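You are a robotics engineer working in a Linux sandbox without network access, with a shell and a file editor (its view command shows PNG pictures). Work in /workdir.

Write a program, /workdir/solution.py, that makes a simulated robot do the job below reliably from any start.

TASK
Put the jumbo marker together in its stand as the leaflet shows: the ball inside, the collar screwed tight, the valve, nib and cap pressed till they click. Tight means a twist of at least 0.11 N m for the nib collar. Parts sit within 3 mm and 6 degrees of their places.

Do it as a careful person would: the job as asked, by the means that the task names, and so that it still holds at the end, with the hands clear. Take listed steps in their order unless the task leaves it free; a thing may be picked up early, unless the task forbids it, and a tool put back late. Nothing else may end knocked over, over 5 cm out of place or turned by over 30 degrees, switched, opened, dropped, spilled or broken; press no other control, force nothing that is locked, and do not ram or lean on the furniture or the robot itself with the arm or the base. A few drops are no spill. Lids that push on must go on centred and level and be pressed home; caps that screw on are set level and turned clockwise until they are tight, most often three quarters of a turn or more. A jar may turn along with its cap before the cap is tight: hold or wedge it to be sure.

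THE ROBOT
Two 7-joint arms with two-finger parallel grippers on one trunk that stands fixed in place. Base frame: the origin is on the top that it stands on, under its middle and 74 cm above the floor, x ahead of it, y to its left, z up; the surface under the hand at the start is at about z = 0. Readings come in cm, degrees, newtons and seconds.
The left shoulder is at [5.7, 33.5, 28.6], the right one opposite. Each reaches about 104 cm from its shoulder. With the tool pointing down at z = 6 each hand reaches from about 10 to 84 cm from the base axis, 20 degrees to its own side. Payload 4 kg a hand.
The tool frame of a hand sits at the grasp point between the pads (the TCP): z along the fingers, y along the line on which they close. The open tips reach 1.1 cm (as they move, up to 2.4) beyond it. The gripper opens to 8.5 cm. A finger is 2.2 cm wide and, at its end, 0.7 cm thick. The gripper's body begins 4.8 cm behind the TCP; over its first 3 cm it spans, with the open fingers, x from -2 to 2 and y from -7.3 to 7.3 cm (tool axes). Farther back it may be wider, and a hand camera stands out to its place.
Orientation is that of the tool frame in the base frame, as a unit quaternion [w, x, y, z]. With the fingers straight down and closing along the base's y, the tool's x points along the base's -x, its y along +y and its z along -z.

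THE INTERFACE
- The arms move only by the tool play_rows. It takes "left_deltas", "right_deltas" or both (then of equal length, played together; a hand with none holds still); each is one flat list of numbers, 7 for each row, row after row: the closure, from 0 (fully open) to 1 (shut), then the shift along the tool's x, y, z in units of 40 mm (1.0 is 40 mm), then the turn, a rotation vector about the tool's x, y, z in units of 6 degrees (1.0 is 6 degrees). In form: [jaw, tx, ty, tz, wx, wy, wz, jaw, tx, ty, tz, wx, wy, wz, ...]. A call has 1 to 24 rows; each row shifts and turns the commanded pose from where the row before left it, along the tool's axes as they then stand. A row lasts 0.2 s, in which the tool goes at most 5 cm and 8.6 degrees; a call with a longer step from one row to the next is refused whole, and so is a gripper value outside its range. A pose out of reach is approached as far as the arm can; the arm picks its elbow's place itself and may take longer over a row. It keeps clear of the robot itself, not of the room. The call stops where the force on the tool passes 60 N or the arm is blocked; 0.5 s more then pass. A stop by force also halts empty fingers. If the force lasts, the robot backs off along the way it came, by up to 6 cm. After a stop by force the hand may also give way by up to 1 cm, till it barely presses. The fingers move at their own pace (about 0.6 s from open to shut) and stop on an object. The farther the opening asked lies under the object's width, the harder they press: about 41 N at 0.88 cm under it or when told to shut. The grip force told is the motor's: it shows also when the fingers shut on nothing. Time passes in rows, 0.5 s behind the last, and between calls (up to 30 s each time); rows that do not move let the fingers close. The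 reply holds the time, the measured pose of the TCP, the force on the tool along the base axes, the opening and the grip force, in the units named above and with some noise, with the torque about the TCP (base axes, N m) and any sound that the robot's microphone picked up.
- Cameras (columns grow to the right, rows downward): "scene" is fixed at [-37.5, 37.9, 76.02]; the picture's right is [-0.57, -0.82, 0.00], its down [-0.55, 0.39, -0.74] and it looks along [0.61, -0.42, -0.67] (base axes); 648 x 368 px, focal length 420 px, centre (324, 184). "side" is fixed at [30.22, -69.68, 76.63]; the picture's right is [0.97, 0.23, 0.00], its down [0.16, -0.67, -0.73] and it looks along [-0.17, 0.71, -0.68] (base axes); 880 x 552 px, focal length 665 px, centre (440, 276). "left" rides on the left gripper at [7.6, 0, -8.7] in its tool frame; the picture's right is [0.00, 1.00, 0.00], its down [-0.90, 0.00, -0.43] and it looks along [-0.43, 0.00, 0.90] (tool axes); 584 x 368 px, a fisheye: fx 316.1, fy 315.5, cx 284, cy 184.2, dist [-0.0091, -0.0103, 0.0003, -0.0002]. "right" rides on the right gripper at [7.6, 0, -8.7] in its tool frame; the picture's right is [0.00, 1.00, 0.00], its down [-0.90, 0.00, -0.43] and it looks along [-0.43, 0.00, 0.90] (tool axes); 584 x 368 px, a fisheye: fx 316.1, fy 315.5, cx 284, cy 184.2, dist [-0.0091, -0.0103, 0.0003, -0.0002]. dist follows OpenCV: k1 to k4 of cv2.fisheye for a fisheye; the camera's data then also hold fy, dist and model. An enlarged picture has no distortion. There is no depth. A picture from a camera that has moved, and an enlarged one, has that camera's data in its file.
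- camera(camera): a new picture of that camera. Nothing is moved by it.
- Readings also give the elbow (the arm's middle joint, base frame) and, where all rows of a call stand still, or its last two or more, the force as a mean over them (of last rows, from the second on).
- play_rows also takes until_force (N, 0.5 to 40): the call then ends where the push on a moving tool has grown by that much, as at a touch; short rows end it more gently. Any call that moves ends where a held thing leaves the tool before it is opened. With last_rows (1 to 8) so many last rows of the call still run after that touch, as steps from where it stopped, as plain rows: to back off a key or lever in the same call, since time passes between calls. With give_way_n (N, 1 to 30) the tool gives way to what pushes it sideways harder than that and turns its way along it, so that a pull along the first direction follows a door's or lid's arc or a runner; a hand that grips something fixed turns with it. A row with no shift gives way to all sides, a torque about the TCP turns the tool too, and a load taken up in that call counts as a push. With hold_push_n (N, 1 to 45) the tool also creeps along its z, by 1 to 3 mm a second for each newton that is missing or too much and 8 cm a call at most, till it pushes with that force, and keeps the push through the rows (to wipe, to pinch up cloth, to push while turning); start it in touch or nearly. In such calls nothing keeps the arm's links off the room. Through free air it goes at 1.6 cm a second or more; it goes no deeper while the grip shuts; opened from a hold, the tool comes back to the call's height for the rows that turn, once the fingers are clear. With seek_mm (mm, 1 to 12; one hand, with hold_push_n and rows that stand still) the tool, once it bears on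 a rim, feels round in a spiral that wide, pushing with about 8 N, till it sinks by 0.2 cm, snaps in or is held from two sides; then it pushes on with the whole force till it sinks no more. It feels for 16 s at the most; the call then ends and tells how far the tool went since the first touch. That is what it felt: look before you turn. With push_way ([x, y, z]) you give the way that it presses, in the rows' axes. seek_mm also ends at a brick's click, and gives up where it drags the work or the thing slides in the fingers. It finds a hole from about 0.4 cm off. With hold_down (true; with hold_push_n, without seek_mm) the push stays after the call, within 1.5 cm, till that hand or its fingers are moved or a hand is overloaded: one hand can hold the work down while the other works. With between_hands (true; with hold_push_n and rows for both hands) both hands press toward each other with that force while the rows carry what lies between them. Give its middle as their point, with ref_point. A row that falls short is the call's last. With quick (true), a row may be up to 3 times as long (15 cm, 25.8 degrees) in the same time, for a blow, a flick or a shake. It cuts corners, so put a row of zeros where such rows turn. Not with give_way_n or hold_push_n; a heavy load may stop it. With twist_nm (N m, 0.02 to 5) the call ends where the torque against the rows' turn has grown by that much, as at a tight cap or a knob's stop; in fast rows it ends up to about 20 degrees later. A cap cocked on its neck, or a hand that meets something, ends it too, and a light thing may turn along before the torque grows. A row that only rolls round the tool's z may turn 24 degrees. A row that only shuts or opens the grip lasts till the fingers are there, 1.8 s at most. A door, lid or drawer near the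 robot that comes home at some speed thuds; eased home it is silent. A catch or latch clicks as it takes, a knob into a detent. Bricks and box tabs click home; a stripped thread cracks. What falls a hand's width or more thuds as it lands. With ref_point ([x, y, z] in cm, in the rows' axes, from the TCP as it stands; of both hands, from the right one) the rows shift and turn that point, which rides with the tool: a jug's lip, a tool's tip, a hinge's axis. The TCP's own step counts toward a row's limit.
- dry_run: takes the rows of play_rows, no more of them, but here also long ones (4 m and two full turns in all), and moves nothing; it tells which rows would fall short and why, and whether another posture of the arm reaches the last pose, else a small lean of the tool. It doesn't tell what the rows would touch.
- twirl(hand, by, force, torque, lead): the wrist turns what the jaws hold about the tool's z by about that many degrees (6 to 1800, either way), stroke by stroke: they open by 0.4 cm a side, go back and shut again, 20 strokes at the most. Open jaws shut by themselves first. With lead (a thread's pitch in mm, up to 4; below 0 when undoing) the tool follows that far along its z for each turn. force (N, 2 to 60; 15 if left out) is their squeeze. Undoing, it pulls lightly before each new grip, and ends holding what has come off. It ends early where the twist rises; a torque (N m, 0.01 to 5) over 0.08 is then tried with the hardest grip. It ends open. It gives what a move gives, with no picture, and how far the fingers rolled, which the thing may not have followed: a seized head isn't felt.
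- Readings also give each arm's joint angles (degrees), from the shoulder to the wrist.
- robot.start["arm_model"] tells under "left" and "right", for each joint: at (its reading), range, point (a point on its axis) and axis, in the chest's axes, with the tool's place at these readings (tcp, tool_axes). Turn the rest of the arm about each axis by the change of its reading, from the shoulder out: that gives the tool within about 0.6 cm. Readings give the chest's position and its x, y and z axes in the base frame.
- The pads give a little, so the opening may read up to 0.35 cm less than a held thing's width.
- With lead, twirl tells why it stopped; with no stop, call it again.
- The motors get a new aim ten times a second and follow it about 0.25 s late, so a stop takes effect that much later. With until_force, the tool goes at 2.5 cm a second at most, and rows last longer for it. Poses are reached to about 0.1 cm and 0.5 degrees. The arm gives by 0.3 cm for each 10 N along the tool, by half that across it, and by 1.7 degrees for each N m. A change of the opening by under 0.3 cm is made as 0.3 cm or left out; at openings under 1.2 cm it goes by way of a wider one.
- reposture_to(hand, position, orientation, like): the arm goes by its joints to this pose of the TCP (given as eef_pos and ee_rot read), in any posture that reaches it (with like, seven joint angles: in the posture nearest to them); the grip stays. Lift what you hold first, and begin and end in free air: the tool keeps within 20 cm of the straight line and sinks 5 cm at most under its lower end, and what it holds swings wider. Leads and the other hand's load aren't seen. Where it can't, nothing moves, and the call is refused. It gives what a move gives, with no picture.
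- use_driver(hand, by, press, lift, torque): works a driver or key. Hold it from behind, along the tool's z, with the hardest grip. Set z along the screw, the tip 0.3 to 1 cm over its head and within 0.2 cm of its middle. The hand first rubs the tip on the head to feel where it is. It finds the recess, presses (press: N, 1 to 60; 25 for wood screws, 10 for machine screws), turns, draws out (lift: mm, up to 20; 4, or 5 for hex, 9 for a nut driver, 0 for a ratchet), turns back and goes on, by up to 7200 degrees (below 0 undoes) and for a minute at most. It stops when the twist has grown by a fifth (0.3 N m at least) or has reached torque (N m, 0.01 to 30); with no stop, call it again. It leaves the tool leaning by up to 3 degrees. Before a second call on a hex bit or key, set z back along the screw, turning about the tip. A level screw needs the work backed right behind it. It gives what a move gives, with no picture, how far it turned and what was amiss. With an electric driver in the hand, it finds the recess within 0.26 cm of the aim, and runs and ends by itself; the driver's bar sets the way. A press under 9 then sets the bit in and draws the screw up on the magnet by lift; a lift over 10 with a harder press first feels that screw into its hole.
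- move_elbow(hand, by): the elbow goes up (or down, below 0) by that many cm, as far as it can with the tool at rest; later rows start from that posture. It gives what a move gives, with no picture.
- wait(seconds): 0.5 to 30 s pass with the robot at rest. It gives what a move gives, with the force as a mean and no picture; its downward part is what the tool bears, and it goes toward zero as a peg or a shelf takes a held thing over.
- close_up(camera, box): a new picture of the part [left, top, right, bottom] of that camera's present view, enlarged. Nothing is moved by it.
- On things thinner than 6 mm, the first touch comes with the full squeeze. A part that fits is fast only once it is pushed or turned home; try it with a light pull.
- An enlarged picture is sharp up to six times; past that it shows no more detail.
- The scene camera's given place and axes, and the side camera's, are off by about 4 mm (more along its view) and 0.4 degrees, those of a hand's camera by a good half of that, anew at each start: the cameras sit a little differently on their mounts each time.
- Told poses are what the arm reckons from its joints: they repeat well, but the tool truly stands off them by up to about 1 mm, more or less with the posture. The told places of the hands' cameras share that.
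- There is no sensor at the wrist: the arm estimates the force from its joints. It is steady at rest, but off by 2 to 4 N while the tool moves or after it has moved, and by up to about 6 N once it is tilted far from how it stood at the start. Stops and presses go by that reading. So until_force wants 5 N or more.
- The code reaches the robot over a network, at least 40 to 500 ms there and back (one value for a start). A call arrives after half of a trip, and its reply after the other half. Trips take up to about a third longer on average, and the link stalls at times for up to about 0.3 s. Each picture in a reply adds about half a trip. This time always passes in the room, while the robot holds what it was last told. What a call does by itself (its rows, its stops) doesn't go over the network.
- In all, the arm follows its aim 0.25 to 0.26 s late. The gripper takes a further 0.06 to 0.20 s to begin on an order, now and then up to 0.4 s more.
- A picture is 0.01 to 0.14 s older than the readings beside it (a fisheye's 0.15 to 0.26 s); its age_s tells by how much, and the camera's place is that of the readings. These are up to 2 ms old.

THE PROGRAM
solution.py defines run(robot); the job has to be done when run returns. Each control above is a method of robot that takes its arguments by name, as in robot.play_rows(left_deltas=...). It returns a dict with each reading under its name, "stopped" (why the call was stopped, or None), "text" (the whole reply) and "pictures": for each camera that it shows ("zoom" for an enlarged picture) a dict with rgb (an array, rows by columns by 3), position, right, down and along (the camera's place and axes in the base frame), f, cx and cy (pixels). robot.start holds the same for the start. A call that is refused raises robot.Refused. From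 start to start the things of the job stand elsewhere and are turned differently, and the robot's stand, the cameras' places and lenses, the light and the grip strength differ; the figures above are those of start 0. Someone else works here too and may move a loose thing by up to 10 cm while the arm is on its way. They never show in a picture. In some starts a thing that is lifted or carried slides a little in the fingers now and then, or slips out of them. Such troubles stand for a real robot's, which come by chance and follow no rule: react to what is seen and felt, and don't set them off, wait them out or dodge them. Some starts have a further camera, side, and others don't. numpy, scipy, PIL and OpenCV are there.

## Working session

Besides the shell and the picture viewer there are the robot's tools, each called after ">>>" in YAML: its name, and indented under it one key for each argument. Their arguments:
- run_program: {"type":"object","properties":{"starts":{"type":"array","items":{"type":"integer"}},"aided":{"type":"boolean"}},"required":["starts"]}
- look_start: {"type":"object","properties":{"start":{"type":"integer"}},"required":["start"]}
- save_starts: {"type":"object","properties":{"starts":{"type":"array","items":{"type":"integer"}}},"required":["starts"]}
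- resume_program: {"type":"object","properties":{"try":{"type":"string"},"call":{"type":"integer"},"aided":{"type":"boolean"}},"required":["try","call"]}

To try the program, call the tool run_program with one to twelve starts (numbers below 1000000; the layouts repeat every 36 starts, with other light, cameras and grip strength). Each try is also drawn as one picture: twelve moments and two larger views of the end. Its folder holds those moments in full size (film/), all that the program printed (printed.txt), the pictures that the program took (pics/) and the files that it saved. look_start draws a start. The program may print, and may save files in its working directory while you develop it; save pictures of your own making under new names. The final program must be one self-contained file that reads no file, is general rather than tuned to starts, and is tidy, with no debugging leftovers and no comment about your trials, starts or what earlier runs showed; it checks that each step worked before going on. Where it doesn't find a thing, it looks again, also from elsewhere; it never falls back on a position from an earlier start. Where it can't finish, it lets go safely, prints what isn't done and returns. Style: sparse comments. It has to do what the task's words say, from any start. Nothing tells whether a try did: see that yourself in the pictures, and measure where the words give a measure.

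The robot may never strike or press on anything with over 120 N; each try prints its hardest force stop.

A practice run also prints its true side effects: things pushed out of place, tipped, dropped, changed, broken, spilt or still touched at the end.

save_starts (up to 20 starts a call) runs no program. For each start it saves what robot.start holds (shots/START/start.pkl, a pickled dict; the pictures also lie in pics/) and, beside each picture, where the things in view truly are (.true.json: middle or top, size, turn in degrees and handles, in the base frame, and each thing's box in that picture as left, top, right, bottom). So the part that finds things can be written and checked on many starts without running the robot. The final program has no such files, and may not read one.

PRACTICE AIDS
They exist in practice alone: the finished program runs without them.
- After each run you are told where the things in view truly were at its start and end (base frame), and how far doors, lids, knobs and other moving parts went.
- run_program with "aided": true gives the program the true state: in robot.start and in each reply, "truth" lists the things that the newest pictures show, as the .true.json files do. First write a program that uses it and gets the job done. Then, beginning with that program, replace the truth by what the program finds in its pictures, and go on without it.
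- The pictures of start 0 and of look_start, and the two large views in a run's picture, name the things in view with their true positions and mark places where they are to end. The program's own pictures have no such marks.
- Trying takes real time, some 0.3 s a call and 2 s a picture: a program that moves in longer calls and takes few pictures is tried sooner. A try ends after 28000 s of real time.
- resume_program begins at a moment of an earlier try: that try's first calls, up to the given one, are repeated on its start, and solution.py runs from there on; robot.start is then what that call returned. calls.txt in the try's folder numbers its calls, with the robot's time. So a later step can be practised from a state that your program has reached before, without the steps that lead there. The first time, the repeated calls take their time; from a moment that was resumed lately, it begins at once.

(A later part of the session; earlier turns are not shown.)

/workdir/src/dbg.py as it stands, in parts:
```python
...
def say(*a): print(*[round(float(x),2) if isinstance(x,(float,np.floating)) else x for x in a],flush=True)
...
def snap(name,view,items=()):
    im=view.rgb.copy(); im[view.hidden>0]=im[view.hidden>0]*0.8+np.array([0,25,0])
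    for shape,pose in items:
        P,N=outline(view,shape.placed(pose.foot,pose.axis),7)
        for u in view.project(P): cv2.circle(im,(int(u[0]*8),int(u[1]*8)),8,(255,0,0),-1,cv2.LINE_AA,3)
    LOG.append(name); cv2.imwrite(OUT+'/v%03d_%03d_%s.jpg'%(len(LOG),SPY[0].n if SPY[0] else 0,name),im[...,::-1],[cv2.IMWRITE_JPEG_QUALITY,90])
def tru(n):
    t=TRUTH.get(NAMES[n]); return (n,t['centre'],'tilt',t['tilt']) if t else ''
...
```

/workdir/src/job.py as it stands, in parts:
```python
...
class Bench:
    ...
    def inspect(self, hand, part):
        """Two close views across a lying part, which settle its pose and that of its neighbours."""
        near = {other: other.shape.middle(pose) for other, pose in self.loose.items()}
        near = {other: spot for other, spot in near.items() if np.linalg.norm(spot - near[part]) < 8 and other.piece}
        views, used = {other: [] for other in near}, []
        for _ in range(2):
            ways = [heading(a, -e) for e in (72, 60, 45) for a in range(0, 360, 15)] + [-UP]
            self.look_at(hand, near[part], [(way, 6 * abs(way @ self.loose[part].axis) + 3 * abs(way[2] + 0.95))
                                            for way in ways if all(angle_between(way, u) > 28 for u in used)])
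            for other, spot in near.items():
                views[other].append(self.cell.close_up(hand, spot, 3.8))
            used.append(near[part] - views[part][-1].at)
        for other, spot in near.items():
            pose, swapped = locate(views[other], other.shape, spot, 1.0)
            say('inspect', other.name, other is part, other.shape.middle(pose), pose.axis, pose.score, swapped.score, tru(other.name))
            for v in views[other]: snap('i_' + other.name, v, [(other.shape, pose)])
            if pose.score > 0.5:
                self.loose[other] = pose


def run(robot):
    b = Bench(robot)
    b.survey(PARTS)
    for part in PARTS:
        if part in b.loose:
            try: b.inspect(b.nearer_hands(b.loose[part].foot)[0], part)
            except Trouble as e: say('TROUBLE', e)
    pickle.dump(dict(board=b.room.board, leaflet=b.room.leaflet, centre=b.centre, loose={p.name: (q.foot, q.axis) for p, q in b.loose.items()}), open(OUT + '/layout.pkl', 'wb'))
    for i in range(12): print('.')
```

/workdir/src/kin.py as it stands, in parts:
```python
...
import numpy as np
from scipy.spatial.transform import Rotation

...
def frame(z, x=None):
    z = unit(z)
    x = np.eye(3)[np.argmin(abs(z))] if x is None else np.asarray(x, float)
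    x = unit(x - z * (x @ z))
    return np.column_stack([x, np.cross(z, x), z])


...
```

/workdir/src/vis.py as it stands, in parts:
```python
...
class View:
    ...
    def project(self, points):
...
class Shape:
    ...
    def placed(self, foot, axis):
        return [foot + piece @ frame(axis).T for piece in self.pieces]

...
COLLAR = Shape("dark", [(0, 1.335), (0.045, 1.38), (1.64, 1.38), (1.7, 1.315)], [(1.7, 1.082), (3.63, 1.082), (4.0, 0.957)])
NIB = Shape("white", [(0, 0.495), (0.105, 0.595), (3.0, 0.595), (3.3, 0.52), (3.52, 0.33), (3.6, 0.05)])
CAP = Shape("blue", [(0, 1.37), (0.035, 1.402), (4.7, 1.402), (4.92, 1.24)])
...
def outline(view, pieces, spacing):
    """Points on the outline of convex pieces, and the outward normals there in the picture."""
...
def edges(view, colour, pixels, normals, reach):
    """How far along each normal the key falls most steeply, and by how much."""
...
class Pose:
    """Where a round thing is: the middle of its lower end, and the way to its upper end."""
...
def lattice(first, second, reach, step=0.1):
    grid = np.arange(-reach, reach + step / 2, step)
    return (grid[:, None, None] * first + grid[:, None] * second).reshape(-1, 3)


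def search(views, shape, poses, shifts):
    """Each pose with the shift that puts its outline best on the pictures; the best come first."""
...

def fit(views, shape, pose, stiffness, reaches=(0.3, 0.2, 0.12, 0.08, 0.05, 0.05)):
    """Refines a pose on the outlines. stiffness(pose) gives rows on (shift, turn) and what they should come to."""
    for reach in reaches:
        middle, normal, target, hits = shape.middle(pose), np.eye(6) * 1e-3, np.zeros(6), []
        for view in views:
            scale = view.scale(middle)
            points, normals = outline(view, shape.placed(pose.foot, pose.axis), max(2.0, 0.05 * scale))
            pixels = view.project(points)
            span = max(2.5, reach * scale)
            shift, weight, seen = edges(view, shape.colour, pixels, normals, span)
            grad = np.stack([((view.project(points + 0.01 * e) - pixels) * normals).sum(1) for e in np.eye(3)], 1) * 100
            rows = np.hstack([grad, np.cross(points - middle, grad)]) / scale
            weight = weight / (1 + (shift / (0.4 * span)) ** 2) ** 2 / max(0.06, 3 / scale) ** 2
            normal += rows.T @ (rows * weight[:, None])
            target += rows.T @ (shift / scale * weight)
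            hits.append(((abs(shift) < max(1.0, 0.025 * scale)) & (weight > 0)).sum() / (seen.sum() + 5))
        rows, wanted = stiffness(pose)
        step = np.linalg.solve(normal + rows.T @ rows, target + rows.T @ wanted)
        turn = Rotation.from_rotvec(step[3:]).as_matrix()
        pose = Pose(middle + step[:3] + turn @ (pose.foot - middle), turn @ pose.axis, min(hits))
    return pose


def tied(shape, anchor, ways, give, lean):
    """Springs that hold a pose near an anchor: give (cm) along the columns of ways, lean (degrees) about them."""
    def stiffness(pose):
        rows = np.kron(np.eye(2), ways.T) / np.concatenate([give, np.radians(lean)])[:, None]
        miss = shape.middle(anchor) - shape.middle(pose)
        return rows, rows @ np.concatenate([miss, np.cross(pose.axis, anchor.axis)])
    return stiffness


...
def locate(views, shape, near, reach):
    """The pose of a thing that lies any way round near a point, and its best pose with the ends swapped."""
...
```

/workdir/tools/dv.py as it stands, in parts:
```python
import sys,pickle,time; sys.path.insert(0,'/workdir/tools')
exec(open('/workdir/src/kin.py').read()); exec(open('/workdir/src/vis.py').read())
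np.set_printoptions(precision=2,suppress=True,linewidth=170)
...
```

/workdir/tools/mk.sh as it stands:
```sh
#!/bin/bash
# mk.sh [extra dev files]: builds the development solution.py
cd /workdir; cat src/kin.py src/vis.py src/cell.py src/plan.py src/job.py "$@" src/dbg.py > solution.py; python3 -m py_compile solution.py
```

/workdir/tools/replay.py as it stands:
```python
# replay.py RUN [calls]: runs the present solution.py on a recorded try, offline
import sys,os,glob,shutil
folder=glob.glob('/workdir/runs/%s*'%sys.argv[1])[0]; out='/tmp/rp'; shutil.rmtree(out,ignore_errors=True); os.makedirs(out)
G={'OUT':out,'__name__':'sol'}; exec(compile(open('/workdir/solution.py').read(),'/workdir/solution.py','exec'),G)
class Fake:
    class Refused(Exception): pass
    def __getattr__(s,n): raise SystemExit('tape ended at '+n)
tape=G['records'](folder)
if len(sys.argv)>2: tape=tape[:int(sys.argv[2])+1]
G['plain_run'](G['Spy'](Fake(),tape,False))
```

```bash
cd /workdir && python3 - <<'E'
p='/workdir/src/vis.py'; s=open(p).read()
old=s[s.index('def fit('):s.index('def tied(')]
new='''def fit(views, shape, pose, stiffness):
    """Refines a pose on the outlines. stiffness(pose) gives rows on (shift, turn) and what they should come to."""
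    size, slips = 6 + 3 * len(views), np.zeros((len(views), 3))
    # Each camera may be a little off: the thing slips across its line of sight by that much.
    doubt = np.repeat([0.004 * np.linalg.norm(pose.foot - view.at) for view in views], 3)
    for reach in (0.3, 0.2, 0.12, 0.08, 0.05, 0.05):
        middle, hits = shape.middle(pose), []
        held, wanted = stiffness(pose)
        normal = np.diag(np.concatenate([np.full(6, 1e-3), 30 / doubt ** 2]))
        normal[:6, :6] += held.T @ held
        target = np.concatenate([held.T @ wanted, -30 * slips.ravel() / doubt ** 2])
        for i, (view, slip) in enumerate(zip(views, slips)):
            scale = view.scale(middle)
            points, normals = outline(view, shape.placed(pose.foot + slip, pose.axis), max(2.0, 0.05 * scale))
            pixels = view.project(points)
            span = max(2.5, reach * scale)
            shift, weight, seen = edges(view, shape.colour, pixels, normals, span)
            grad = np.stack([((view.project(points + 0.01 * e) - pixels) * normals).sum(1) for e in np.eye(3)], 1) * 100 / scale
            rows = np.zeros((len(points), size))
            rows[:, :3], rows[:, 3:6], rows[:, 6 + 3 * i:9 + 3 * i] = grad, np.cross(points - middle - slip, grad), grad
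            weight = weight / (1 + (shift / (0.4 * span)) ** 2) ** 2 / max(0.06, 3 / scale) ** 2
            normal += rows.T @ (rows * weight[:, None])
            target += rows.T @ (shift / scale * weight)
            hits.append(((abs(shift) < max(1.0, 0.025 * scale)) & (weight > 0)).sum() / (seen.sum() + 5))
        step = np.linalg.solve(normal, target)
        turn = Rotation.from_rotvec(step[3:6]).as_matrix()
        pose = Pose(middle + step[:3] + turn @ (pose.foot - middle), turn @ pose.axis, min(hits))
        slips += step[6:].reshape(-1, 3)
    return pose


'''
new=new.replace('30 / doubt ** 2','1 / doubt ** 2').replace('-30 * slips.ravel()','-slips.ravel()').replace('0.004 *','0.002 *')
s=s.replace(old,new)
s=s.replace('(3.0, 0.595), (3.3, 0.52), (3.52, 0.33), (3.6, 0.05)','(3.05, 0.595), (3.35, 0.52), (3.57, 0.33), (3.65, 0.05)')
open(p,'w').write(s)
p='/workdir/src/job.py'; s=open(p).read()
old=s[s.index('        for other, spot in near.items():\n            pose, swapped'):s.index('def run(robot)')]
new='''        for other in near.keys() - {part}:
            pose = self.loose[other]
            pose = fit(views[other], other.shape, pose, tied(other.shape, pose, np.eye(3), [0.3] * 3, [8] * 3))
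            say('  neighbour', other.name, other.shape.middle(pose), pose.axis, pose.score)
            if pose.score > 0.5:
                self.loose[other] = pose
        pose, swapped = locate(views[part], part.shape, near[part], 1.0)
        say('inspect', part.name, part.shape.middle(pose), pose.axis, pose.score, swapped.score, 'was', pose.axis @ self.loose[part].axis, tru(part.name))
        for v in views[part]: snap('i_' + part.name, v, [(part.shape, pose)])
        if pose.score > 0.5:
            self.loose[part] = pose


'''
s=s.replace(old,new)
s=s.replace("    for i in range(12): print('.')","    print('.' * 1500)")
open(p,'w').write(s)
E
tools/mk.sh; python3 tools/replay.py 023_start25 | grep marker; python3 tools/replay.py 023_start5 | grep -v '#\|travel' | cut -c1-200
```

```text
marker [19.04  5.93  6.5 ] 0.6 [19.13  6.01  6.46] 0.37 
marker [18.4  -0.17  6.5 ] 0.72 [18.44 -0.22  6.56] 0.75 
survey valve 2 0.86 [24.21  6.39  2.34] [-0.01  0.99  0.12] 0.86 0.43 
survey collar 2 0.77 [ 22.95 -27.38   1.08] [-0.97 -0.15 -0.17] 0.51 0.5 
survey nib 2 0.87 [  6.06 -13.26   0.89] [-0.41  0.91 -0.02] 0.86 0.66 
survey cap 1 0.74 [20.65  6.17  2.7 ] [ 0.99  0.15 -0.  ] 0.97 0.9 tape ended at close_up
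tape differs at 25: reposture_to for close_up
```

```bash
cd /workdir && python3 - <<'E'
p='/workdir/src/vis.py'; s=open(p).read()
old=s[s.index('def fit('):s.index('def tied(')]
new='''def fit(views, shape, pose, stiffness, reach=0.4):
    """Refines a pose on the outlines. stiffness(pose) gives rows on (shift, turn) and what they should come to."""
    # Cameras are a little off, so the thing may slip in each picture, at a price.
    size, slips, price = 6 + 3 * len(views), [], [np.eye(6) * 1e-3]
    for view in views:
        ray = shape.middle(pose) - view.at
        slips.append(search([view], shape, [pose], lattice(*frame(ray)[:, :2].T, reach, 0.08))[0].foot - pose.foot)
        price.append(frame(ray) / np.square([0.002, 0.002, 0.02]) @ frame(ray).T / (ray @ ray))
    slips, price = np.array(slips), block_diag(*price)
    for reach in (0.3, 0.2, 0.12, 0.08, 0.05, 0.05):
        middle, hits = shape.middle(pose), []
        held, wanted = stiffness(pose)
        normal, target = price.copy(), -price[:, 6:] @ slips.ravel()
        normal[:6, :6] += held.T @ held
        target[:6] += held.T @ wanted
        for i, (view, slip) in enumerate(zip(views, slips)):
            scale = view.scale(middle)
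            points, normals = outline(view, shape.placed(pose.foot + slip, pose.axis), max(2.0, 0.05 * scale))
            pixels = view.project(points)
            span = max(2.5, reach * scale)
            shift, weight, seen = edges(view, shape.colour, pixels, normals, span)
            grad = np.stack([((view.project(points + 0.01 * e) - pixels) * normals).sum(1) for e in np.eye(3)], 1) * 100 / scale
            rows = np.zeros((len(points), size))
            rows[:, :3], rows[:, 3:6], rows[:, 6 + 3 * i:9 + 3 * i] = grad, np.cross(points - middle - slip, grad), grad
            weight = weight / (1 + (shift / (0.4 * span)) ** 2) ** 2 / max(0.06, 3 / scale) ** 2
            normal += rows.T @ (rows * weight[:, None])
            target += rows.T @ (shift / scale * weight)
            hits.append(((abs(shift) < max(1.0, 0.025 * scale)) & (weight > 0)).sum() / (seen.sum() + 5))
        step = np.linalg.solve(normal, target)
        turn = Rotation.from_rotvec(step[3:6]).as_matrix()
        pose = Pose(middle + step[:3] + turn @ (pose.foot - middle), turn @ pose.axis, (min(hits) + np.mean(hits)) / 2)
        slips += step[6:].reshape(-1, 3)
    return pose


'''
s=s.replace(old,new)
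open(p,'w').write(s)
p='/workdir/src/kin.py'; s=open(p).read()
s=s.replace('from scipy.spatial','from scipy.linalg import block_diag\nfrom scipy.spatial')
open(p,'w').write(s)
E
tools/mk.sh; python3 tools/replay.py 023_start25 | grep marker; python3 tools/replay.py 023_start5 | grep -v '#\|travel' | cut -c1-200
```

```text
marker [19.04  5.93  6.5 ] 0.6 [19.11  5.73  6.64] 0.78 
marker [18.4  -0.17  6.5 ] 0.72 [18.44 -0.22  6.54] 0.78 
survey valve 2 0.86 [24.21  6.39  2.33] [-0.01  0.99  0.12] 0.86 0.36 
survey collar 2 0.77 [ 22.93 -27.29   1.34] [-0.97 -0.16 -0.16] 0.85 0.55 
survey nib 2 0.87 [  6.01 -13.3    0.74] [-0.41  0.91 -0.  ] 0.88 0.68 
survey cap 1 0.74 [20.64  6.19  2.8 ] [ 0.99  0.15 -0.  ] 0.97 0.91 tape ended at close_up
tape differs at 25: reposture_to for close_up
```

>>> run_program:
  starts: [108,109,110,111,112,113,114,115,116,117,118,119]

```text
start 108: the program ran to its end; ended at 89 s after 58 calls; force stops 0; side effects: none; picture: runs/024_start108/film.png
truly, at the start (base frame, cm): mixing ball middle [21.6, 20.5, 2.9], turned -78.0 degrees; pump valve middle [3.1, 21.9, 1.0], turned -25.0 degrees; nib collar middle [14.3, -11.6, 2.5], turned 82.0 degrees; felt nib middle [15.7, 15.6, 1.8], turned -98.0 degrees; jumbo cap middle [28.8, -26.8, 1.4], turned 89.0 degrees; jumbo marker leaflet middle [50.3, 15.8, 13.3], turned -77.0 degrees; marker barrel middle [17.8, 4.3, 7.4], turned -78.0 degrees; marker stand middle [17.8, 4.3, 3.2], turned -78.0 degrees; marker parts board middle [21.7, 5.2, 0.6], turned -78.0 degrees; parts block middle [16.6, 19.4, 1.8], turned -78.0 degrees
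truly, at the end (base frame, cm): mixing ball middle [21.6, 20.5, 2.9], turned -78.0 degrees; pump valve middle [3.1, 21.9, 1.0], turned -25.0 degrees; nib collar middle [14.3, -11.6, 2.5], turned 82.0 degrees; felt nib middle [15.7, 15.6, 1.8], turned -98.0 degrees; jumbo cap middle [28.8, -26.8, 1.4], turned 89.0 degrees; marker barrel middle [17.8, 4.3, 7.4], turned -78.0 degrees; marker parts board middle [21.7, 5.2, 0.6], turned -78.0 degrees; marker stand middle [17.8, 4.3, 3.2], turned -78.0 degrees; jumbo marker leaflet middle [50.3, 15.8, 13.3], turned -77.0 degrees; parts block middle [16.6, 19.4, 1.8], turned -78.0 degrees
0.56 was 1.0 
  #36 play l t 50.6 [-7.27, 22.22, 7.21] F [-0.3, -0.5, 0.3] gap 8.51 0.1  
travel left [19.43 11.85 12.67] [-0.16  0.16 -0.97] [ 16.  29. -52. 124.  22.  53. 142.] 1.46 3 True
  #43 play l t 62.3 [19.41, 11.85, 12.69] F [2.3, -0.9, -0.4] gap 8.51 0.1  
travel left [18.01 13.52 13.5 ] [-0.04  0.34 -0.94] [ 43.  23. -30. 124.  18.  57.  50.] 1.78 2 True
inspect nib [15.67 15.68  1.73] [-0.99  0.14  0.  ] 0.94 0.72 was 1.0 
  #48 play r t 72.8 [22.36, -13.22, 11.41] F [0.7, 0.0, -2.7] gap 8.51 0.0  
travel right [ 32.74 -26.52  12.72] [-0.16  0.14 -0.98] [-47.  62. -94. 124.  53.  73. 154.] 1.48 1 True
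  #52 play r t 78.4 [32.74, -26.49, 12.7] F [-0.1, 0.3, -0.4] gap 8.51 0.0  
travel left [28.97 52.27 40.  ] [-0. -0. -1.] [-41.  -2.  -1.  91.  -0.  91.  40.] -8.47 1 True
travel right [ 28.95 -18.37   9.89] [-0.   -0.52 -0.85] [ 10.  62. -75. 116.  56.  94. 155.] 1.04 1 True
inspect cap [ 28.8  -26.8    1.43] [-1.    0.02  0.  ] 0.98 0.92 was 1.0 
............................................................................................................................................................................................................................................................................................................................................................................................................................................................................................................................................................................................................................................................................................................................................................................................................................................................................................................................................................................................................................................................................................................................................................................................................................................................................................................................................................................................................................................................................................................................................................
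calls 58 real 124 cpu 10

start 109: the program ran to its end; ended at 70 s after 49 calls; force stops 0; side effects: none; picture: runs/024_start109/film.png
truly, at the start (base frame, cm): mixing ball middle [28.2, 16.0, 2.9], turned -94.0 degrees; pump valve middle [24.8, 21.1, 2.1], turned 124.0 degrees; nib collar middle [9.1, -12.4, 1.3], turned 134.0 degrees; felt nib middle [16.1, 25.8, 1.8], turned -143.0 degrees; jumbo cap middle [22.8, -20.7, 2.6], turned -106.0 degrees; jumbo marker leaflet middle [50.9, 4.1, 13.3], turned -86.0 degrees; marker barrel middle [20.0, 1.5, 7.4], turned -94.0 degrees; marker parts board middle [24.0, 1.2, 0.6], turned -94.0 degrees; marker stand middle [20.0, 1.5, 3.2], turned -94.0 degrees; parts block middle [23.0, 16.3, 1.8], turned -94.0 degrees
truly, at the end (base frame, cm): mixing ball middle [28.2, 16.0, 2.9], turned -94.0 degrees; pump valve middle [24.8, 21.1, 2.1], turned 124.0 degrees; nib collar middle [9.1, -12.4, 1.3], turned 134.0 degrees; felt nib middle [16.1, 25.8, 1.8], turned -143.0 degrees; jumbo cap middle [22.8, -20.7, 2.6], turned -106.0 degrees; parts block middle [23.0, 16.3, 1.8], turned -94.0 degrees; marker barrel middle [20.0, 1.5, 7.4], turned -94.0 degrees; marker stand middle [20.0, 1.5, 3.2], turned -94.0 degrees; marker parts board middle [24.0, 1.2, 0.6], turned -94.0 degrees; jumbo marker leaflet middle [50.9, 4.1, 13.3], turned -86.0 degrees
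-57. 121.  18.  52. 150.] 1.09 1 True
inspect collar [  9.18 -12.45   1.43] [ 0.74  0.67 -0.04] 0.52 0.43 was 0.99 
  #35 play l t 43.6 [24.57, 23.5, 11.23] F [-1.5, -1.9, 0.9] gap 8.51 0.0  
travel left [24.06 29.97  9.14] [-0.69 -0.05 -0.72] [  2.  41.   0. 117.  -5.  66.  91.] 2.55 1 True
  #39 play l t 49.6 [24.05, 30.01, 9.16] F [-2.8, -1.2, 3.0] gap 8.51 0.2  
travel left [23.86 25.45  9.87] [-0.65 -0.13 -0.75] [  5.  38.   0. 119. -12.  64. -89.] 3.56 1 True
inspect nib [15.99 25.67  1.6 ] [-0.6  0.8  0. ] 0.8 0.61 was 0.41 
  #43 play r t 61.6 [15.91, -9.59, 10.69] F [-3.3, 0.0, 1.0] gap 8.51 0.1  
travel right [ 23.68 -12.49  11.11] [-0.08 -0.51 -0.86] [ 19.  62. -75. 110.  48.  93. 153.] 1.05 1 True
  #46 play r t 65.6 [23.66, -12.51, 11.07] F [-1.7, 1.6, 1.2] gap 8.51 0.1  
travel right [ 22.8  -23.67  11.54] [-0.54  0.25 -0.8 ] [-36.  45. -56. 125.  13.  56. 155.] 1.4 1 True
inspect cap [ 22.8  -20.79   2.55] [ 0.96 -0.28  0.  ] 0.96 0.81 was 1.0 
..................................................................................................................................................................................................................................................................................................................................................................................................................................................................................................................................................................................................................................................................................................................................................................................................................................................................................................................................................................................................................................................................................................................................................................................................................................................................................................................................................................................................................................................................................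..........................................................................
calls 49 real 110 cpu 10

start 110: the program ran to its end; ended at 75 s after 53 calls; force stops 0; side effects: none; picture: runs/024_start110/film.png
truly, at the start (base frame, cm): mixing ball middle [28.0, 13.7, 2.9], turned -98.0 degrees; pump valve middle [19.3, -7.7, 2.1], turned -150.0 degrees; nib collar middle [13.6, -17.3, 2.5], turned -109.0 degrees; felt nib middle [24.8, -3.6, 1.8], turned -178.0 degrees; jumbo cap middle [20.8, -12.7, 2.6], turned 63.0 degrees; jumbo marker leaflet middle [50.2, -2.4, 13.3], turned -107.0 degrees; gift box middle [42.1, -67.6, 36.6], turned -98.0 degrees; window handle middle [69.9, 1.3, 68.7], turned to 0.0 degrees (shut 0.0, open 90.0); marker barrel middle [18.8, -0.2, 7.4], turned -98.0 degrees
truly, at the end (base frame, cm): mixing ball middle [28.0, 13.7, 2.9], turned -98.0 degrees; pump valve middle [19.3, -7.7, 2.1], turned -150.0 degrees; nib collar middle [13.6, -17.3, 2.5], turned -109.0 degrees; felt nib middle [24.8, -3.6, 1.8], turned -178.0 degrees; jumbo cap middle [20.8, -12.7, 2.6], turned 63.0 degrees; marker barrel middle [18.8, -0.2, 7.4], turned -98.0 degrees; marker stand middle [18.8, -0.2, 3.2], turned -98.0 degrees; marker parts board middle [22.8, -0.7, 0.6], turned -98.0 degrees; parts block middle [22.9, 14.4, 1.8], turned -98.0 degrees; jumbo marker leaflet middle [50.2, -2.4, 13.3], turned -107.0 degrees
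truly, parts that move: window handle turns from 0 (shut) to 90 (open) degrees: 0 at the start, 0 to 0 on the way, 0 at the end
. -0. -1.] [-21.  -2.  -0.  91.  -0.  91.  20.] -8.35 1 True
travel right [26.43 -3.59 13.67] [ 0.08  0.   -1.  ] [ 35.  23. -31. 119.  23.  42.  99.] 0.88 1 True
  #41 play r t 56.9 [26.42, -3.63, 13.66] F [-0.4, -2.8, -1.5] gap 8.5 0.1  
travel right [31.59 -7.38 10.84] [-0.46  0.16 -0.87] [  4.  43. -36. 104.   0.  57.  98.] 0.67 1 True
  neighbour valve [19.22 -7.74  2.31] [ 0.91 -0.39  0.11] 0.97
inspect nib [24.67 -3.62  1.96] [ 0.04 -1.   -0.  ] 0.96 0.67 was 1.0 
  #45 play r t 61.0 [31.57, -7.36, 10.86] F [0.6, -0.9, 0.3] gap 8.5 0.0  
travel right [ 22.39 -14.98  14.34] [-0.15 -0.04 -0.99] [  8.  17. -41. 128.   8.  46.  33.] 1.25 1 True
  #49 play r t 66.8 [22.4, -14.99, 14.33] F [1.9, -1.7, -2.1] gap 8.5 0.0  
travel right [ 19.78 -14.75  11.88] [-0.3  -0.18 -0.94] [  3.  40. -63. 123.  27.  59. 142.] 1.49 1 True
  neighbour valve [19.22 -7.7   2.31] [ 0.91 -0.39  0.12] 0.96
inspect cap [ 20.74 -12.67   2.77] [ 0.89 -0.45  0.  ] 0.98 0.92 was 1.0 
..................................................................................................................................................................................................................................................................................................................................................................................................................................................................................................................................................................................................................................................................................................................................................................................................................................................................................................................................................................................................................................................................................................................................................................................................................................................................................................................................................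..........................................................................................................................................................................................................
calls 53 real 119 cpu 10

start 111: the program ran to its end; ended at 72 s after 57 calls; force stops 0; side effects: none; picture: runs/024_start111/film.png
truly, at the start (base frame, cm): mixing ball middle [21.2, 16.7, 2.9], turned -85.0 degrees; pump valve middle [22.8, -9.2, 2.1], turned -24.0 degrees; nib collar middle [15.8, -6.8, 2.5], turned 158.0 degrees; felt nib middle [22.5, -5.2, 1.8], turned 146.0 degrees; jumbo cap middle [28.4, -21.3, 2.6], turned 152.0 degrees; jumbo marker leaflet middle [48.6, 9.2, 13.3], turned -85.0 degrees; window handle middle [64.7, 14.3, 68.7], turned to 0.0 degrees (shut 0.0, open 90.0); marker barrel middle [15.4, 1.1, 7.4], turned -85.0 degrees
truly, at the end (base frame, cm): mixing ball middle [21.2, 16.7, 2.9], turned -85.0 degrees; pump valve middle [22.8, -9.2, 2.1], turned -24.0 degrees; nib collar middle [15.8, -6.8, 2.5], turned 158.0 degrees; felt nib middle [22.5, -5.2, 1.8], turned 146.0 degrees; jumbo cap middle [28.4, -21.3, 2.6], turned 152.0 degrees; marker parts board middle [19.3, 1.5, 0.6], turned -85.0 degrees; marker barrel middle [15.4, 1.1, 7.4], turned -85.0 degrees; marker stand middle [15.4, 1.1, 3.2], turned -85.0 degrees; jumbo marker leaflet middle [48.6, 9.2, 13.3], turned -85.0 degrees; gift box middle [53.4, -59.2, 36.6], turned -85.0 degrees
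truly, parts that move: window handle turns from 0 (shut) to 90 (open) degrees: 0 at the start, 0 to 0 on the way, 0 at the end
51.7 [22.59, -9.63, 12.16] F [1.7, 1.2, -1.0] gap 8.52 0.1  
travel right [ 28.91 -10.57  10.49] [-0.41  0.31 -0.86] [ 19.  32.   0. 118. -33.  53. 139.] 0.46 1 True
  #45 play r t 56.0 [28.91, -10.59, 10.47] F [1.5, -0.9, -0.8] gap 8.52 0.0  
travel right [24.81 -3.5  13.53] [ 0.04 -0.15 -0.99] [ 62.  24.  -0. 113.   8.  50. 110.] 1.04 1 True
  neighbour collar [15.62 -6.74  2.58] [ 0.29  0.95 -0.16] 0.92
  neighbour valve [22.73 -9.19  2.12] [-0.87 -0.48  0.12] 0.94
inspect nib [22.47 -5.14  1.78] [0.56 0.83 0.  ] 0.95 0.67 was 1.0 
  #51 play r t 62.6 [24.83, -3.49, 13.56] F [2.4, 0.3, 0.8] gap 8.52 0.1  
travel right [ 29.15 -15.91  13.4 ] [ 0.09 -0.31 -0.95] [ 53.  21.  -0. 123.  20.  50. 154.] 0.77 1 True
  #54 play r t 67.2 [29.14, -15.88, 13.4] F [1.8, 1.2, 1.7] gap 8.52 0.1  
travel right [ 34.6  -26.74  11.34] [-0.41  0.31 -0.86] [ -5.  34.   0. 111. -18.  63. 150.] 0.7 1 True
inspect cap [ 28.26 -21.32   2.55] [-0.53 -0.85 -0.01] 0.98 0.92 was 1.0 
..................................................................................................................................................................................................................................................................................................................................................................................................................................................................................................................................................................................................................................................................................................................................................................................................................................................................................................................................................................................................................................................................................................................................................................................................................................................................................................................................................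..........................................................................................................................................................................................................
calls 57 real 118 cpu 10

start 112: the program ran to its end; ended at 80 s after 52 calls; force stops 0; side effects: none; picture: runs/024_start112/film.png
truly, at the start (base frame, cm): mixing ball middle [29.2, 22.0, 2.9], turned -94.0 degrees; pump valve middle [14.5, -2.7, 2.1], turned -6.0 degrees; nib collar middle [22.2, 14.9, 2.5], turned -71.0 degrees; felt nib middle [18.9, -2.2, 1.8], turned 132.0 degrees; jumbo cap middle [23.5, -13.6, 2.6], turned -49.0 degrees; jumbo marker leaflet middle [52.1, -4.8, 13.3], turned -89.0 degrees; marker barrel middle [21.0, 7.5, 7.4], turned -94.0 degrees; parts block middle [24.0, 22.3, 1.8], turned -94.0 degrees; marker stand middle [21.0, 7.5, 3.2], turned -94.0 degrees; marker parts board middle [25.0, 7.2, 0.6], turned -94.0 degrees
truly, at the end (base frame, cm): mixing ball middle [29.2, 22.0, 2.9], turned -94.0 degrees; pump valve middle [14.5, -2.7, 2.1], turned -6.0 degrees; nib collar middle [22.2, 14.9, 2.5], turned -71.0 degrees; felt nib middle [18.9, -2.2, 1.8], turned 132.0 degrees; jumbo cap middle [23.5, -13.6, 2.6], turned -49.0 degrees; parts block middle [24.0, 22.3, 1.8], turned -94.0 degrees; marker barrel middle [21.0, 7.5, 7.4], turned -94.0 degrees; marker parts board middle [25.0, 7.2, 0.6], turned -94.0 degrees; marker stand middle [21.0, 7.5, 3.2], turned -94.0 degrees; jumbo marker leaflet middle [52.1, -4.8, 13.3], turned -89.0 degrees
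4.81  2.59] [ 0.99 -0.04 -0.16] 0.93 0.5 was 1.0 
  #35 play r t 50.2 [34.22, -43.2, 39.98] F [0.4, -0.2, 0.2] gap 8.53 0.1  
travel right [25.   -8.   10.38] [-0.37  0.36 -0.85] [  7.  31. -23. 126. -30.  39. 134.] 0.9 1 True
  #40 play r t 57.2 [24.99, -8.0, 10.38] F [-0.9, 1.1, 1.9] gap 8.53 0.1  
travel right [20.3  -3.29 13.69] [ 0.05 -0.06 -1.  ] [ 68.  19.  -0. 121.   6.  43.  64.] 1.35 1 True
  neighbour valve [14.56 -2.68  2.15] [-0.5   0.86  0.12] 0.96
inspect nib [18.97 -2.13  1.87] [-0.75 -0.66  0.  ] 0.97 0.68 was 1.0 
  #45 play r t 65.3 [20.29, -3.33, 13.69] F [0.3, -1.2, -0.6] gap 8.53 0.0  
travel right [ 29.72 -19.27  11.51] [-0.37  0.36 -0.85] [  4.  29.   0. 123. -29.  55. 155.] 0.89 1 True
  #49 play r t 73.7 [29.75, -19.24, 11.49] F [-1.7, -1.1, 2.5] gap 8.53 0.0  
travel right [21.31 -5.82 11.97] [ 0.21 -0.44 -0.87] [ 43.  46. -54. 109.  45.  80. 149.] 1.52 1 True
inspect cap [ 23.52 -13.57   2.57] [-0.75 -0.66  0.  ] 0.95 0.89 was 1.0 
..................................................................................................................................................................................................................................................................................................................................................................................................................................................................................................................................................................................................................................................................................................................................................................................................................................................................................................................................................................................................................................................................................................................................................................................................................................................................................................................................................................................................................................................................................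..........................................................................
calls 52 real 115 cpu 10

start 113: the program ran to its end; ended at 73 s after 56 calls; force stops 0; side effects: none; picture: runs/024_start113/film.png
truly, at the start (base frame, cm): mixing ball middle [25.1, 15.0, 2.9], turned -88.0 degrees; pump valve middle [24.2, 6.4, 2.2], turned -102.0 degrees; nib collar middle [22.9, -27.3, 1.3], turned -70.0 degrees; felt nib middle [6.0, -13.4, 0.6], turned -156.0 degrees; jumbo cap middle [20.6, 6.2, 2.6], turned -82.0 degrees; jumbo marker leaflet middle [51.1, -5.0, 13.3], turned -79.0 degrees; marker barrel middle [18.5, -0.2, 7.4], turned -88.0 degrees; parts block middle [19.9, 14.8, 1.8], turned -88.0 degrees; marker stand middle [18.5, -0.2, 3.2], turned -88.0 degrees; marker parts board middle [22.4, -0.1, 0.6], turned -88.0 degrees; gift box middle [53.4, -62.4, 36.6], turned -88.0 degrees
truly, at the end (base frame, cm): mixing ball middle [25.1, 15.0, 2.9], turned -88.0 degrees; pump valve middle [24.2, 6.4, 2.2], turned -102.0 degrees; nib collar middle [22.9, -27.3, 1.3], turned -70.0 degrees; felt nib middle [6.0, -13.4, 0.6], turned -156.0 degrees; jumbo cap middle [20.6, 6.2, 2.6], turned -82.0 degrees; marker barrel middle [18.5, -0.2, 7.4], turned -88.0 degrees; marker parts board middle [22.4, -0.1, 0.6], turned -88.0 degrees; marker stand middle [18.5, -0.2, 3.2], turned -88.0 degrees; parts block middle [19.9, 14.8, 1.8], turned -88.0 degrees; jumbo marker leaflet middle [51.1, -5.0, 13.3], turned -79.0 degrees
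2   1.33] [-0.98 -0.14 -0.15] 0.96 0.55 was -1.0 
  #34 play r t 37.4 [22.78, -29.46, 11.34] F [0.5, -1.4, -0.4] gap 8.5 0.1  
travel right [ -1.93 -10.49   8.77] [ 0.69 -0.05 -0.72] [  -9.  -51. -130.  119.   -4.   54.  148.] 3.05 3 True
  #41 play r t 50.2 [-1.94, -10.48, 8.79] F [-1.2, 0.0, 0.4] gap 8.5 0.0  
travel right [ -2.37 -14.78   8.93] [ 0.59 -0.08 -0.81] [  8. -78. -86. 126. -43.  76. -23.] 2.86 2 True
inspect nib [  6.03 -13.41   0.56] [-0.41  0.91  0.01] 0.93 0.72 was 0.72 
  #47 play l t 63.1 [30.89, 1.63, 11.44] F [-0.6, 1.1, 1.2] gap 8.5 0.0  
travel left [23.59  5.71 14.44] [-0.09 -0.14 -0.99] [  4.  26. -59. 124.  22.  39. 150.] 0.96 2 True
  #52 play l t 68.3 [23.61, 5.7, 14.44] F [-0.3, -0.5, -0.1] gap 8.5 0.1  
travel left [26.04  2.7  13.01] [-0.23  0.3  -0.92] [ 33.  42. -37.  95.  19.  73. 102.] 1.1 2 True
  neighbour valve [24.25  6.27  2.24] [-0.01  0.99  0.11] 0.8
inspect cap [20.68  6.03  2.65] [0.99 0.15 0.  ] 0.74 0.72 was 1.0 
..................................................................................................................................................................................................................................................................................................................................................................................................................................................................................................................................................................................................................................................................................................................................................................................................................................................................................................................................................................................................................................................................................................................................................................................................................................................................................................................................................................................................................................................................................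..........................................................................
calls 56 real 112 cpu 10

start 114: the program ran to its end; ended at 80 s after 51 calls; force stops 0; side effects: none; picture: runs/024_start114/film.png
truly, at the start (base frame, cm): mixing ball middle [30.8, 8.1, 2.9], turned -121.0 degrees; pump valve middle [25.8, 23.8, 0.9], turned 114.0 degrees; nib collar middle [11.1, -8.4, 2.5], turned -164.0 degrees; felt nib middle [18.9, 16.3, 1.8], turned 164.0 degrees; jumbo cap middle [11.8, -24.4, 2.6], turned 137.0 degrees; jumbo marker leaflet middle [46.7, -15.6, 13.3], turned -118.0 degrees; parts block middle [26.4, 10.8, 1.8], turned -121.0 degrees; window handle middle [64.3, -19.9, 68.7], turned to 0.0 degrees (shut 0.0, open 90.0); marker barrel middle [16.9, -1.0, 7.4], turned -121.0 degrees; marker parts board middle [20.3, -3.1, 0.6], turned -121.0 degrees; marker stand middle [16.9, -1.0, 3.2], turned -121.0 degrees
truly, at the end (base frame, cm): mixing ball middle [30.8, 8.1, 2.9], turned -121.0 degrees; pump valve middle [25.8, 23.8, 0.9], turned 114.0 degrees; nib collar middle [11.1, -8.4, 2.5], turned -164.0 degrees; felt nib middle [18.9, 16.3, 1.8], turned 164.0 degrees; jumbo cap middle [11.8, -24.4, 2.6], turned 137.0 degrees; marker parts board middle [20.3, -3.1, 0.6], turned -121.0 degrees; marker barrel middle [16.9, -1.0, 7.4], turned -121.0 degrees; marker stand middle [16.9, -1.0, 3.2], turned -121.0 degrees; jumbo marker leaflet middle [46.7, -15.6, 13.3], turned -118.0 degrees; parts block middle [26.4, 10.8, 1.8], turned -121.0 degrees
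truly, parts that move: window handle turns from 0 (shut) to 90 (open) degrees: 0 at the start, 0 to 0 on the way, 0 at the end
left [21.94 10.14 11.64] [-0.28  0.31 -0.91] [  9.  76. -95. 110.  52.  97. 152.] 1.26 1 True
  #36 play l t 48.6 [21.92, 10.14, 11.62] F [2.6, 1.3, 1.7] gap 8.52 0.2  
travel right [ 35.98 -33.01  40.  ] [-0. -0. -1.] [ -0.  -2.   0.  91.   0.  91. 120.] -6.52 2 True
travel left [16.51 16.59 11.01] [-0.16  0.37 -0.92] [ 13.  49. -73. 127.  40.  69. 109.] 1.34 1 True
inspect nib [18.94 16.32  1.82] [ 0.28  0.96 -0.  ] 0.96 0.7 was 1.0 
  #42 play r t 61.3 [35.98, -33.04, 40.0] F [-0.7, 0.0, -0.1] gap 8.52 0.1  
travel left [34.17 43.25 40.  ] [-0. -0. -1.] [-21.  -2.  -0.  91.  -0.  91.  20.] -8.36 1 True
travel right [ 10.07 -21.86  11.62] [-0.25 -0.61 -0.75] [ 40.  39. -40. 128.  16.  64. 125.] 1.68 1 True
  #48 play r t 73.7 [10.06, -21.86, 11.62] F [1.0, -0.8, 0.1] gap 8.52 0.1  
travel right [ 19.21 -26.56  11.72] [-0.44  0.2  -0.88] [-38.  31. -50. 136.   8.  48. 163.] 2.37 1 True
inspect cap [ 11.73 -24.5    2.74] [-0.72 -0.7  -0.01] 0.97 0.88 was 1.0 
..................................................................................................................................................................................................................................................................................................................................................................................................................................................................................................................................................................................................................................................................................................................................................................................................................................................................................................................................................................................................................................................................................................................................................................................................................................................................................................................................................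..........................................................................................................................................................................................................
calls 51 real 115 cpu 10

start 115: the program crashed; ended at 5 s after 2 calls; force stops 0; side effects: none; picture: runs/024_start115/film.png
truly, at the start (base frame, cm): mixing ball middle [23.3, -2.2, 2.9], turned -35.0 degrees; pump valve middle [28.9, -8.2, 2.1], turned -58.0 degrees; nib collar middle [50.1, -28.7, 2.5], turned -127.0 degrees; felt nib middle [13.3, -12.2, 1.8], turned -175.0 degrees; jumbo cap middle [57.7, -24.6, 2.0], turned -85.0 degrees; jumbo marker leaflet middle [54.0, 5.5, 13.3], turned -39.0 degrees; marker barrel middle [31.4, -16.7, 7.4], turned -35.0 degrees; window handle middle [53.5, 29.3, 68.7], turned to 0.0 degrees (shut 0.0, open 90.0); marker parts board middle [33.7, -13.5, 0.6], turned -35.0 degrees; marker stand middle [31.4, -16.7, 3.2], turned -35.0 degrees
truly, at the end (base frame, cm): mixing ball middle [23.3, -2.2, 2.9], turned -35.0 degrees; pump valve middle [28.9, -8.2, 2.1], turned -58.0 degrees; nib collar middle [50.1, -28.7, 2.5], turned -127.0 degrees; felt nib middle [13.3, -12.2, 1.8], turned -175.0 degrees; jumbo cap middle [57.7, -24.6, 2.0], turned -85.0 degrees; jumbo marker leaflet middle [54.0, 5.5, 13.3], turned -39.0 degrees; marker barrel middle [31.4, -16.7, 7.4], turned -35.0 degrees; window handle middle [53.5, 29.3, 68.7], turned to 0.0 degrees (shut 0.0, open 90.0); marker parts board middle [33.7, -13.5, 0.6], turned -35.0 degrees; marker stand middle [31.4, -16.7, 3.2], turned -35.0 degrees
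truly, parts that move: window handle turns from 0 (shut) to 90 (open) degrees: 0 at the start, 0 to 0 on the way, 0 at the end
  #1 play l t 4.0 [45.98, -0.5, 39.71] F [0.0, 0.1, 0.0] gap 8.53 0.1  
  #2 play r t 5.0 [41.17, -44.5, 35.73] F [-0.1, 0.1, 0.1] gap 8.53 0.0  
calls 2 real 11 cpu 4
Traceback (most recent call last):
  File "solution.py", line 1169, in run
    try: plain_run(spy)
         ~~~~~~~~~^^^^^
  File "solution.py", line 1105, in run
    b.survey(PARTS)
    ~~~~~~~~^^^^^^^
  File "solution.py", line 1047, in survey
    self.travel(hand, goals[hand])
    ~~~~~~~~~~~^^^^^^^^^^^^^^^^^^^
  File "solution.py", line 952, in travel
    self.make_way(other, np.linspace(cell.joints(hand), goal.posture, 6))
    ~~~~~~~~~~~~~^^^^^^^^^^^^^^^^^^^^^^^^^^^^^^^^^^^^^^^^^^^^^^^^^^^^^^^^
  File "solution.py", line 973, in make_way
    self.park(hand, Obstacles(*bodies))
    ~~~~~~~~~^^^^^^^^^^^^^^^^^^^^^^^^^^
  File "solution.py", line 983, in park
    self.travel(hand, goals, 4.0, [shunned])
    ~~~~~~~~~~~^^^^^^^^^^^^^^^^^^^^^^^^^^^^^
  File "solution.py", line 964, in travel
    raise Trouble(f"the {hand} arm finds no way")
<run_path>.Trouble: the left arm finds no way

start 116: the program ran to its end; ended at 75 s after 48 calls; force stops 0; side effects: none; picture: runs/024_start116/film.png
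truly, at the start (base frame, cm): mixing ball middle [27.2, 12.2, 2.9], turned -97.0 degrees; pump valve middle [10.9, 18.3, 0.9], turned 174.0 degrees; nib collar middle [21.6, -9.2, 2.5], turned 123.0 degrees; felt nib middle [23.2, 22.6, 1.4], turned 77.0 degrees; jumbo cap middle [14.2, -14.4, 2.6], turned -47.0 degrees; jumbo marker leaflet middle [50.6, -3.0, 13.3], turned -94.0 degrees; marker barrel middle [18.2, -1.9, 7.4], turned -97.0 degrees; marker parts board middle [22.2, -2.3, 0.6], turned -97.0 degrees; marker stand middle [18.2, -1.9, 3.2], turned -97.0 degrees; parts block middle [22.0, 12.8, 1.8], turned -97.0 degrees
truly, at the end (base frame, cm): mixing ball middle [27.2, 12.2, 2.9], turned -97.0 degrees; pump valve middle [10.9, 18.3, 0.9], turned 174.0 degrees; nib collar middle [21.6, -9.2, 2.5], turned 123.0 degrees; felt nib middle [23.2, 22.6, 1.4], turned 77.0 degrees; jumbo cap middle [14.2, -14.4, 2.6], turned -47.0 degrees; marker barrel middle [18.2, -1.9, 7.4], turned -97.0 degrees; parts block middle [22.0, 12.8, 1.8], turned -97.0 degrees; marker stand middle [18.2, -1.9, 3.2], turned -97.0 degrees; marker parts board middle [22.2, -2.3, 0.6], turned -97.0 degrees; jumbo marker leaflet middle [50.6, -3.0, 13.3], turned -94.0 degrees
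 112.  30.  62.  90.] 1.05 1 True
inspect collar [21.56 -9.23  2.37] [-0.95 -0.26 -0.17] 0.97 0.56 was 1.0 
  #35 play l t 48.7 [34.16, 43.3, 39.96] F [-0.4, 0.2, 0.1] gap 8.51 0.0  
travel left [29.83 27.39 10.41] [-0.36 -0.46 -0.82] [   2.   33.   22.  123.  -34.   63. -129.] 1.57 1 True
  #39 play l t 58.9 [29.88, 27.42, 10.41] F [-0.8, 0.8, -2.3] gap 8.51 0.1  
travel left [28.22 20.77 12.44] [-0.57 -0.02 -0.82] [ 16.  34.   0. 111. -11.  69. -56.] 1.58 1 True
inspect nib [23.12 22.6   1.44] [-0.27 -0.83  0.5 ] 0.83 0.66 was 1.0 
  #42 play r t 64.7 [24.31, -6.55, 14.06] F [-1.0, 0.4, 1.0] gap 8.51 0.1  
travel right [ 21.66 -16.37  11.89] [-0.44  0.2  -0.88] [-15.  33. -47. 128.  -0.  45. 153.] 1.29 1 True
  #46 play r t 70.6 [21.64, -16.33, 11.87] F [-1.5, 1.2, 1.4] gap 8.51 0.0  
travel right [ 16.95 -11.67  14.17] [-0.01 -0.22 -0.97] [ 24.  27. -58. 125.  28.  57.  79.] 1.27 1 True
inspect cap [ 14.18 -14.32   2.58] [0.74 0.68 0.  ] 0.98 0.55 was 1.0 
..................................................................................................................................................................................................................................................................................................................................................................................................................................................................................................................................................................................................................................................................................................................................................................................................................................................................................................................................................................................................................................................................................................................................................................................................................................................................................................................................................................................................................................................................................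..........................................................................
calls 48 real 109 cpu 10

start 117: the program ran to its end; ended at 80 s after 54 calls; force stops 0; side effects: none; picture: runs/024_start117/film.png
truly, at the start (base frame, cm): mixing ball middle [33.1, 13.4, 2.9], turned -103.0 degrees; pump valve middle [23.0, 25.7, 1.6], turned 68.0 degrees; nib collar middle [13.2, -20.1, 2.5], turned 127.0 degrees; felt nib middle [14.6, 19.4, 0.6], turned 169.0 degrees; jumbo cap middle [25.6, -12.4, 2.6], turned 43.0 degrees; jumbo marker leaflet middle [53.4, -9.4, 13.3], turned -112.0 degrees; marker barrel middle [22.8, 0.4, 7.4], turned -103.0 degrees; marker stand middle [22.8, 0.4, 3.2], turned -103.0 degrees; marker parts board middle [26.7, -0.5, 0.6], turned -103.0 degrees; parts block middle [28.0, 14.6, 1.8], turned -103.0 degrees
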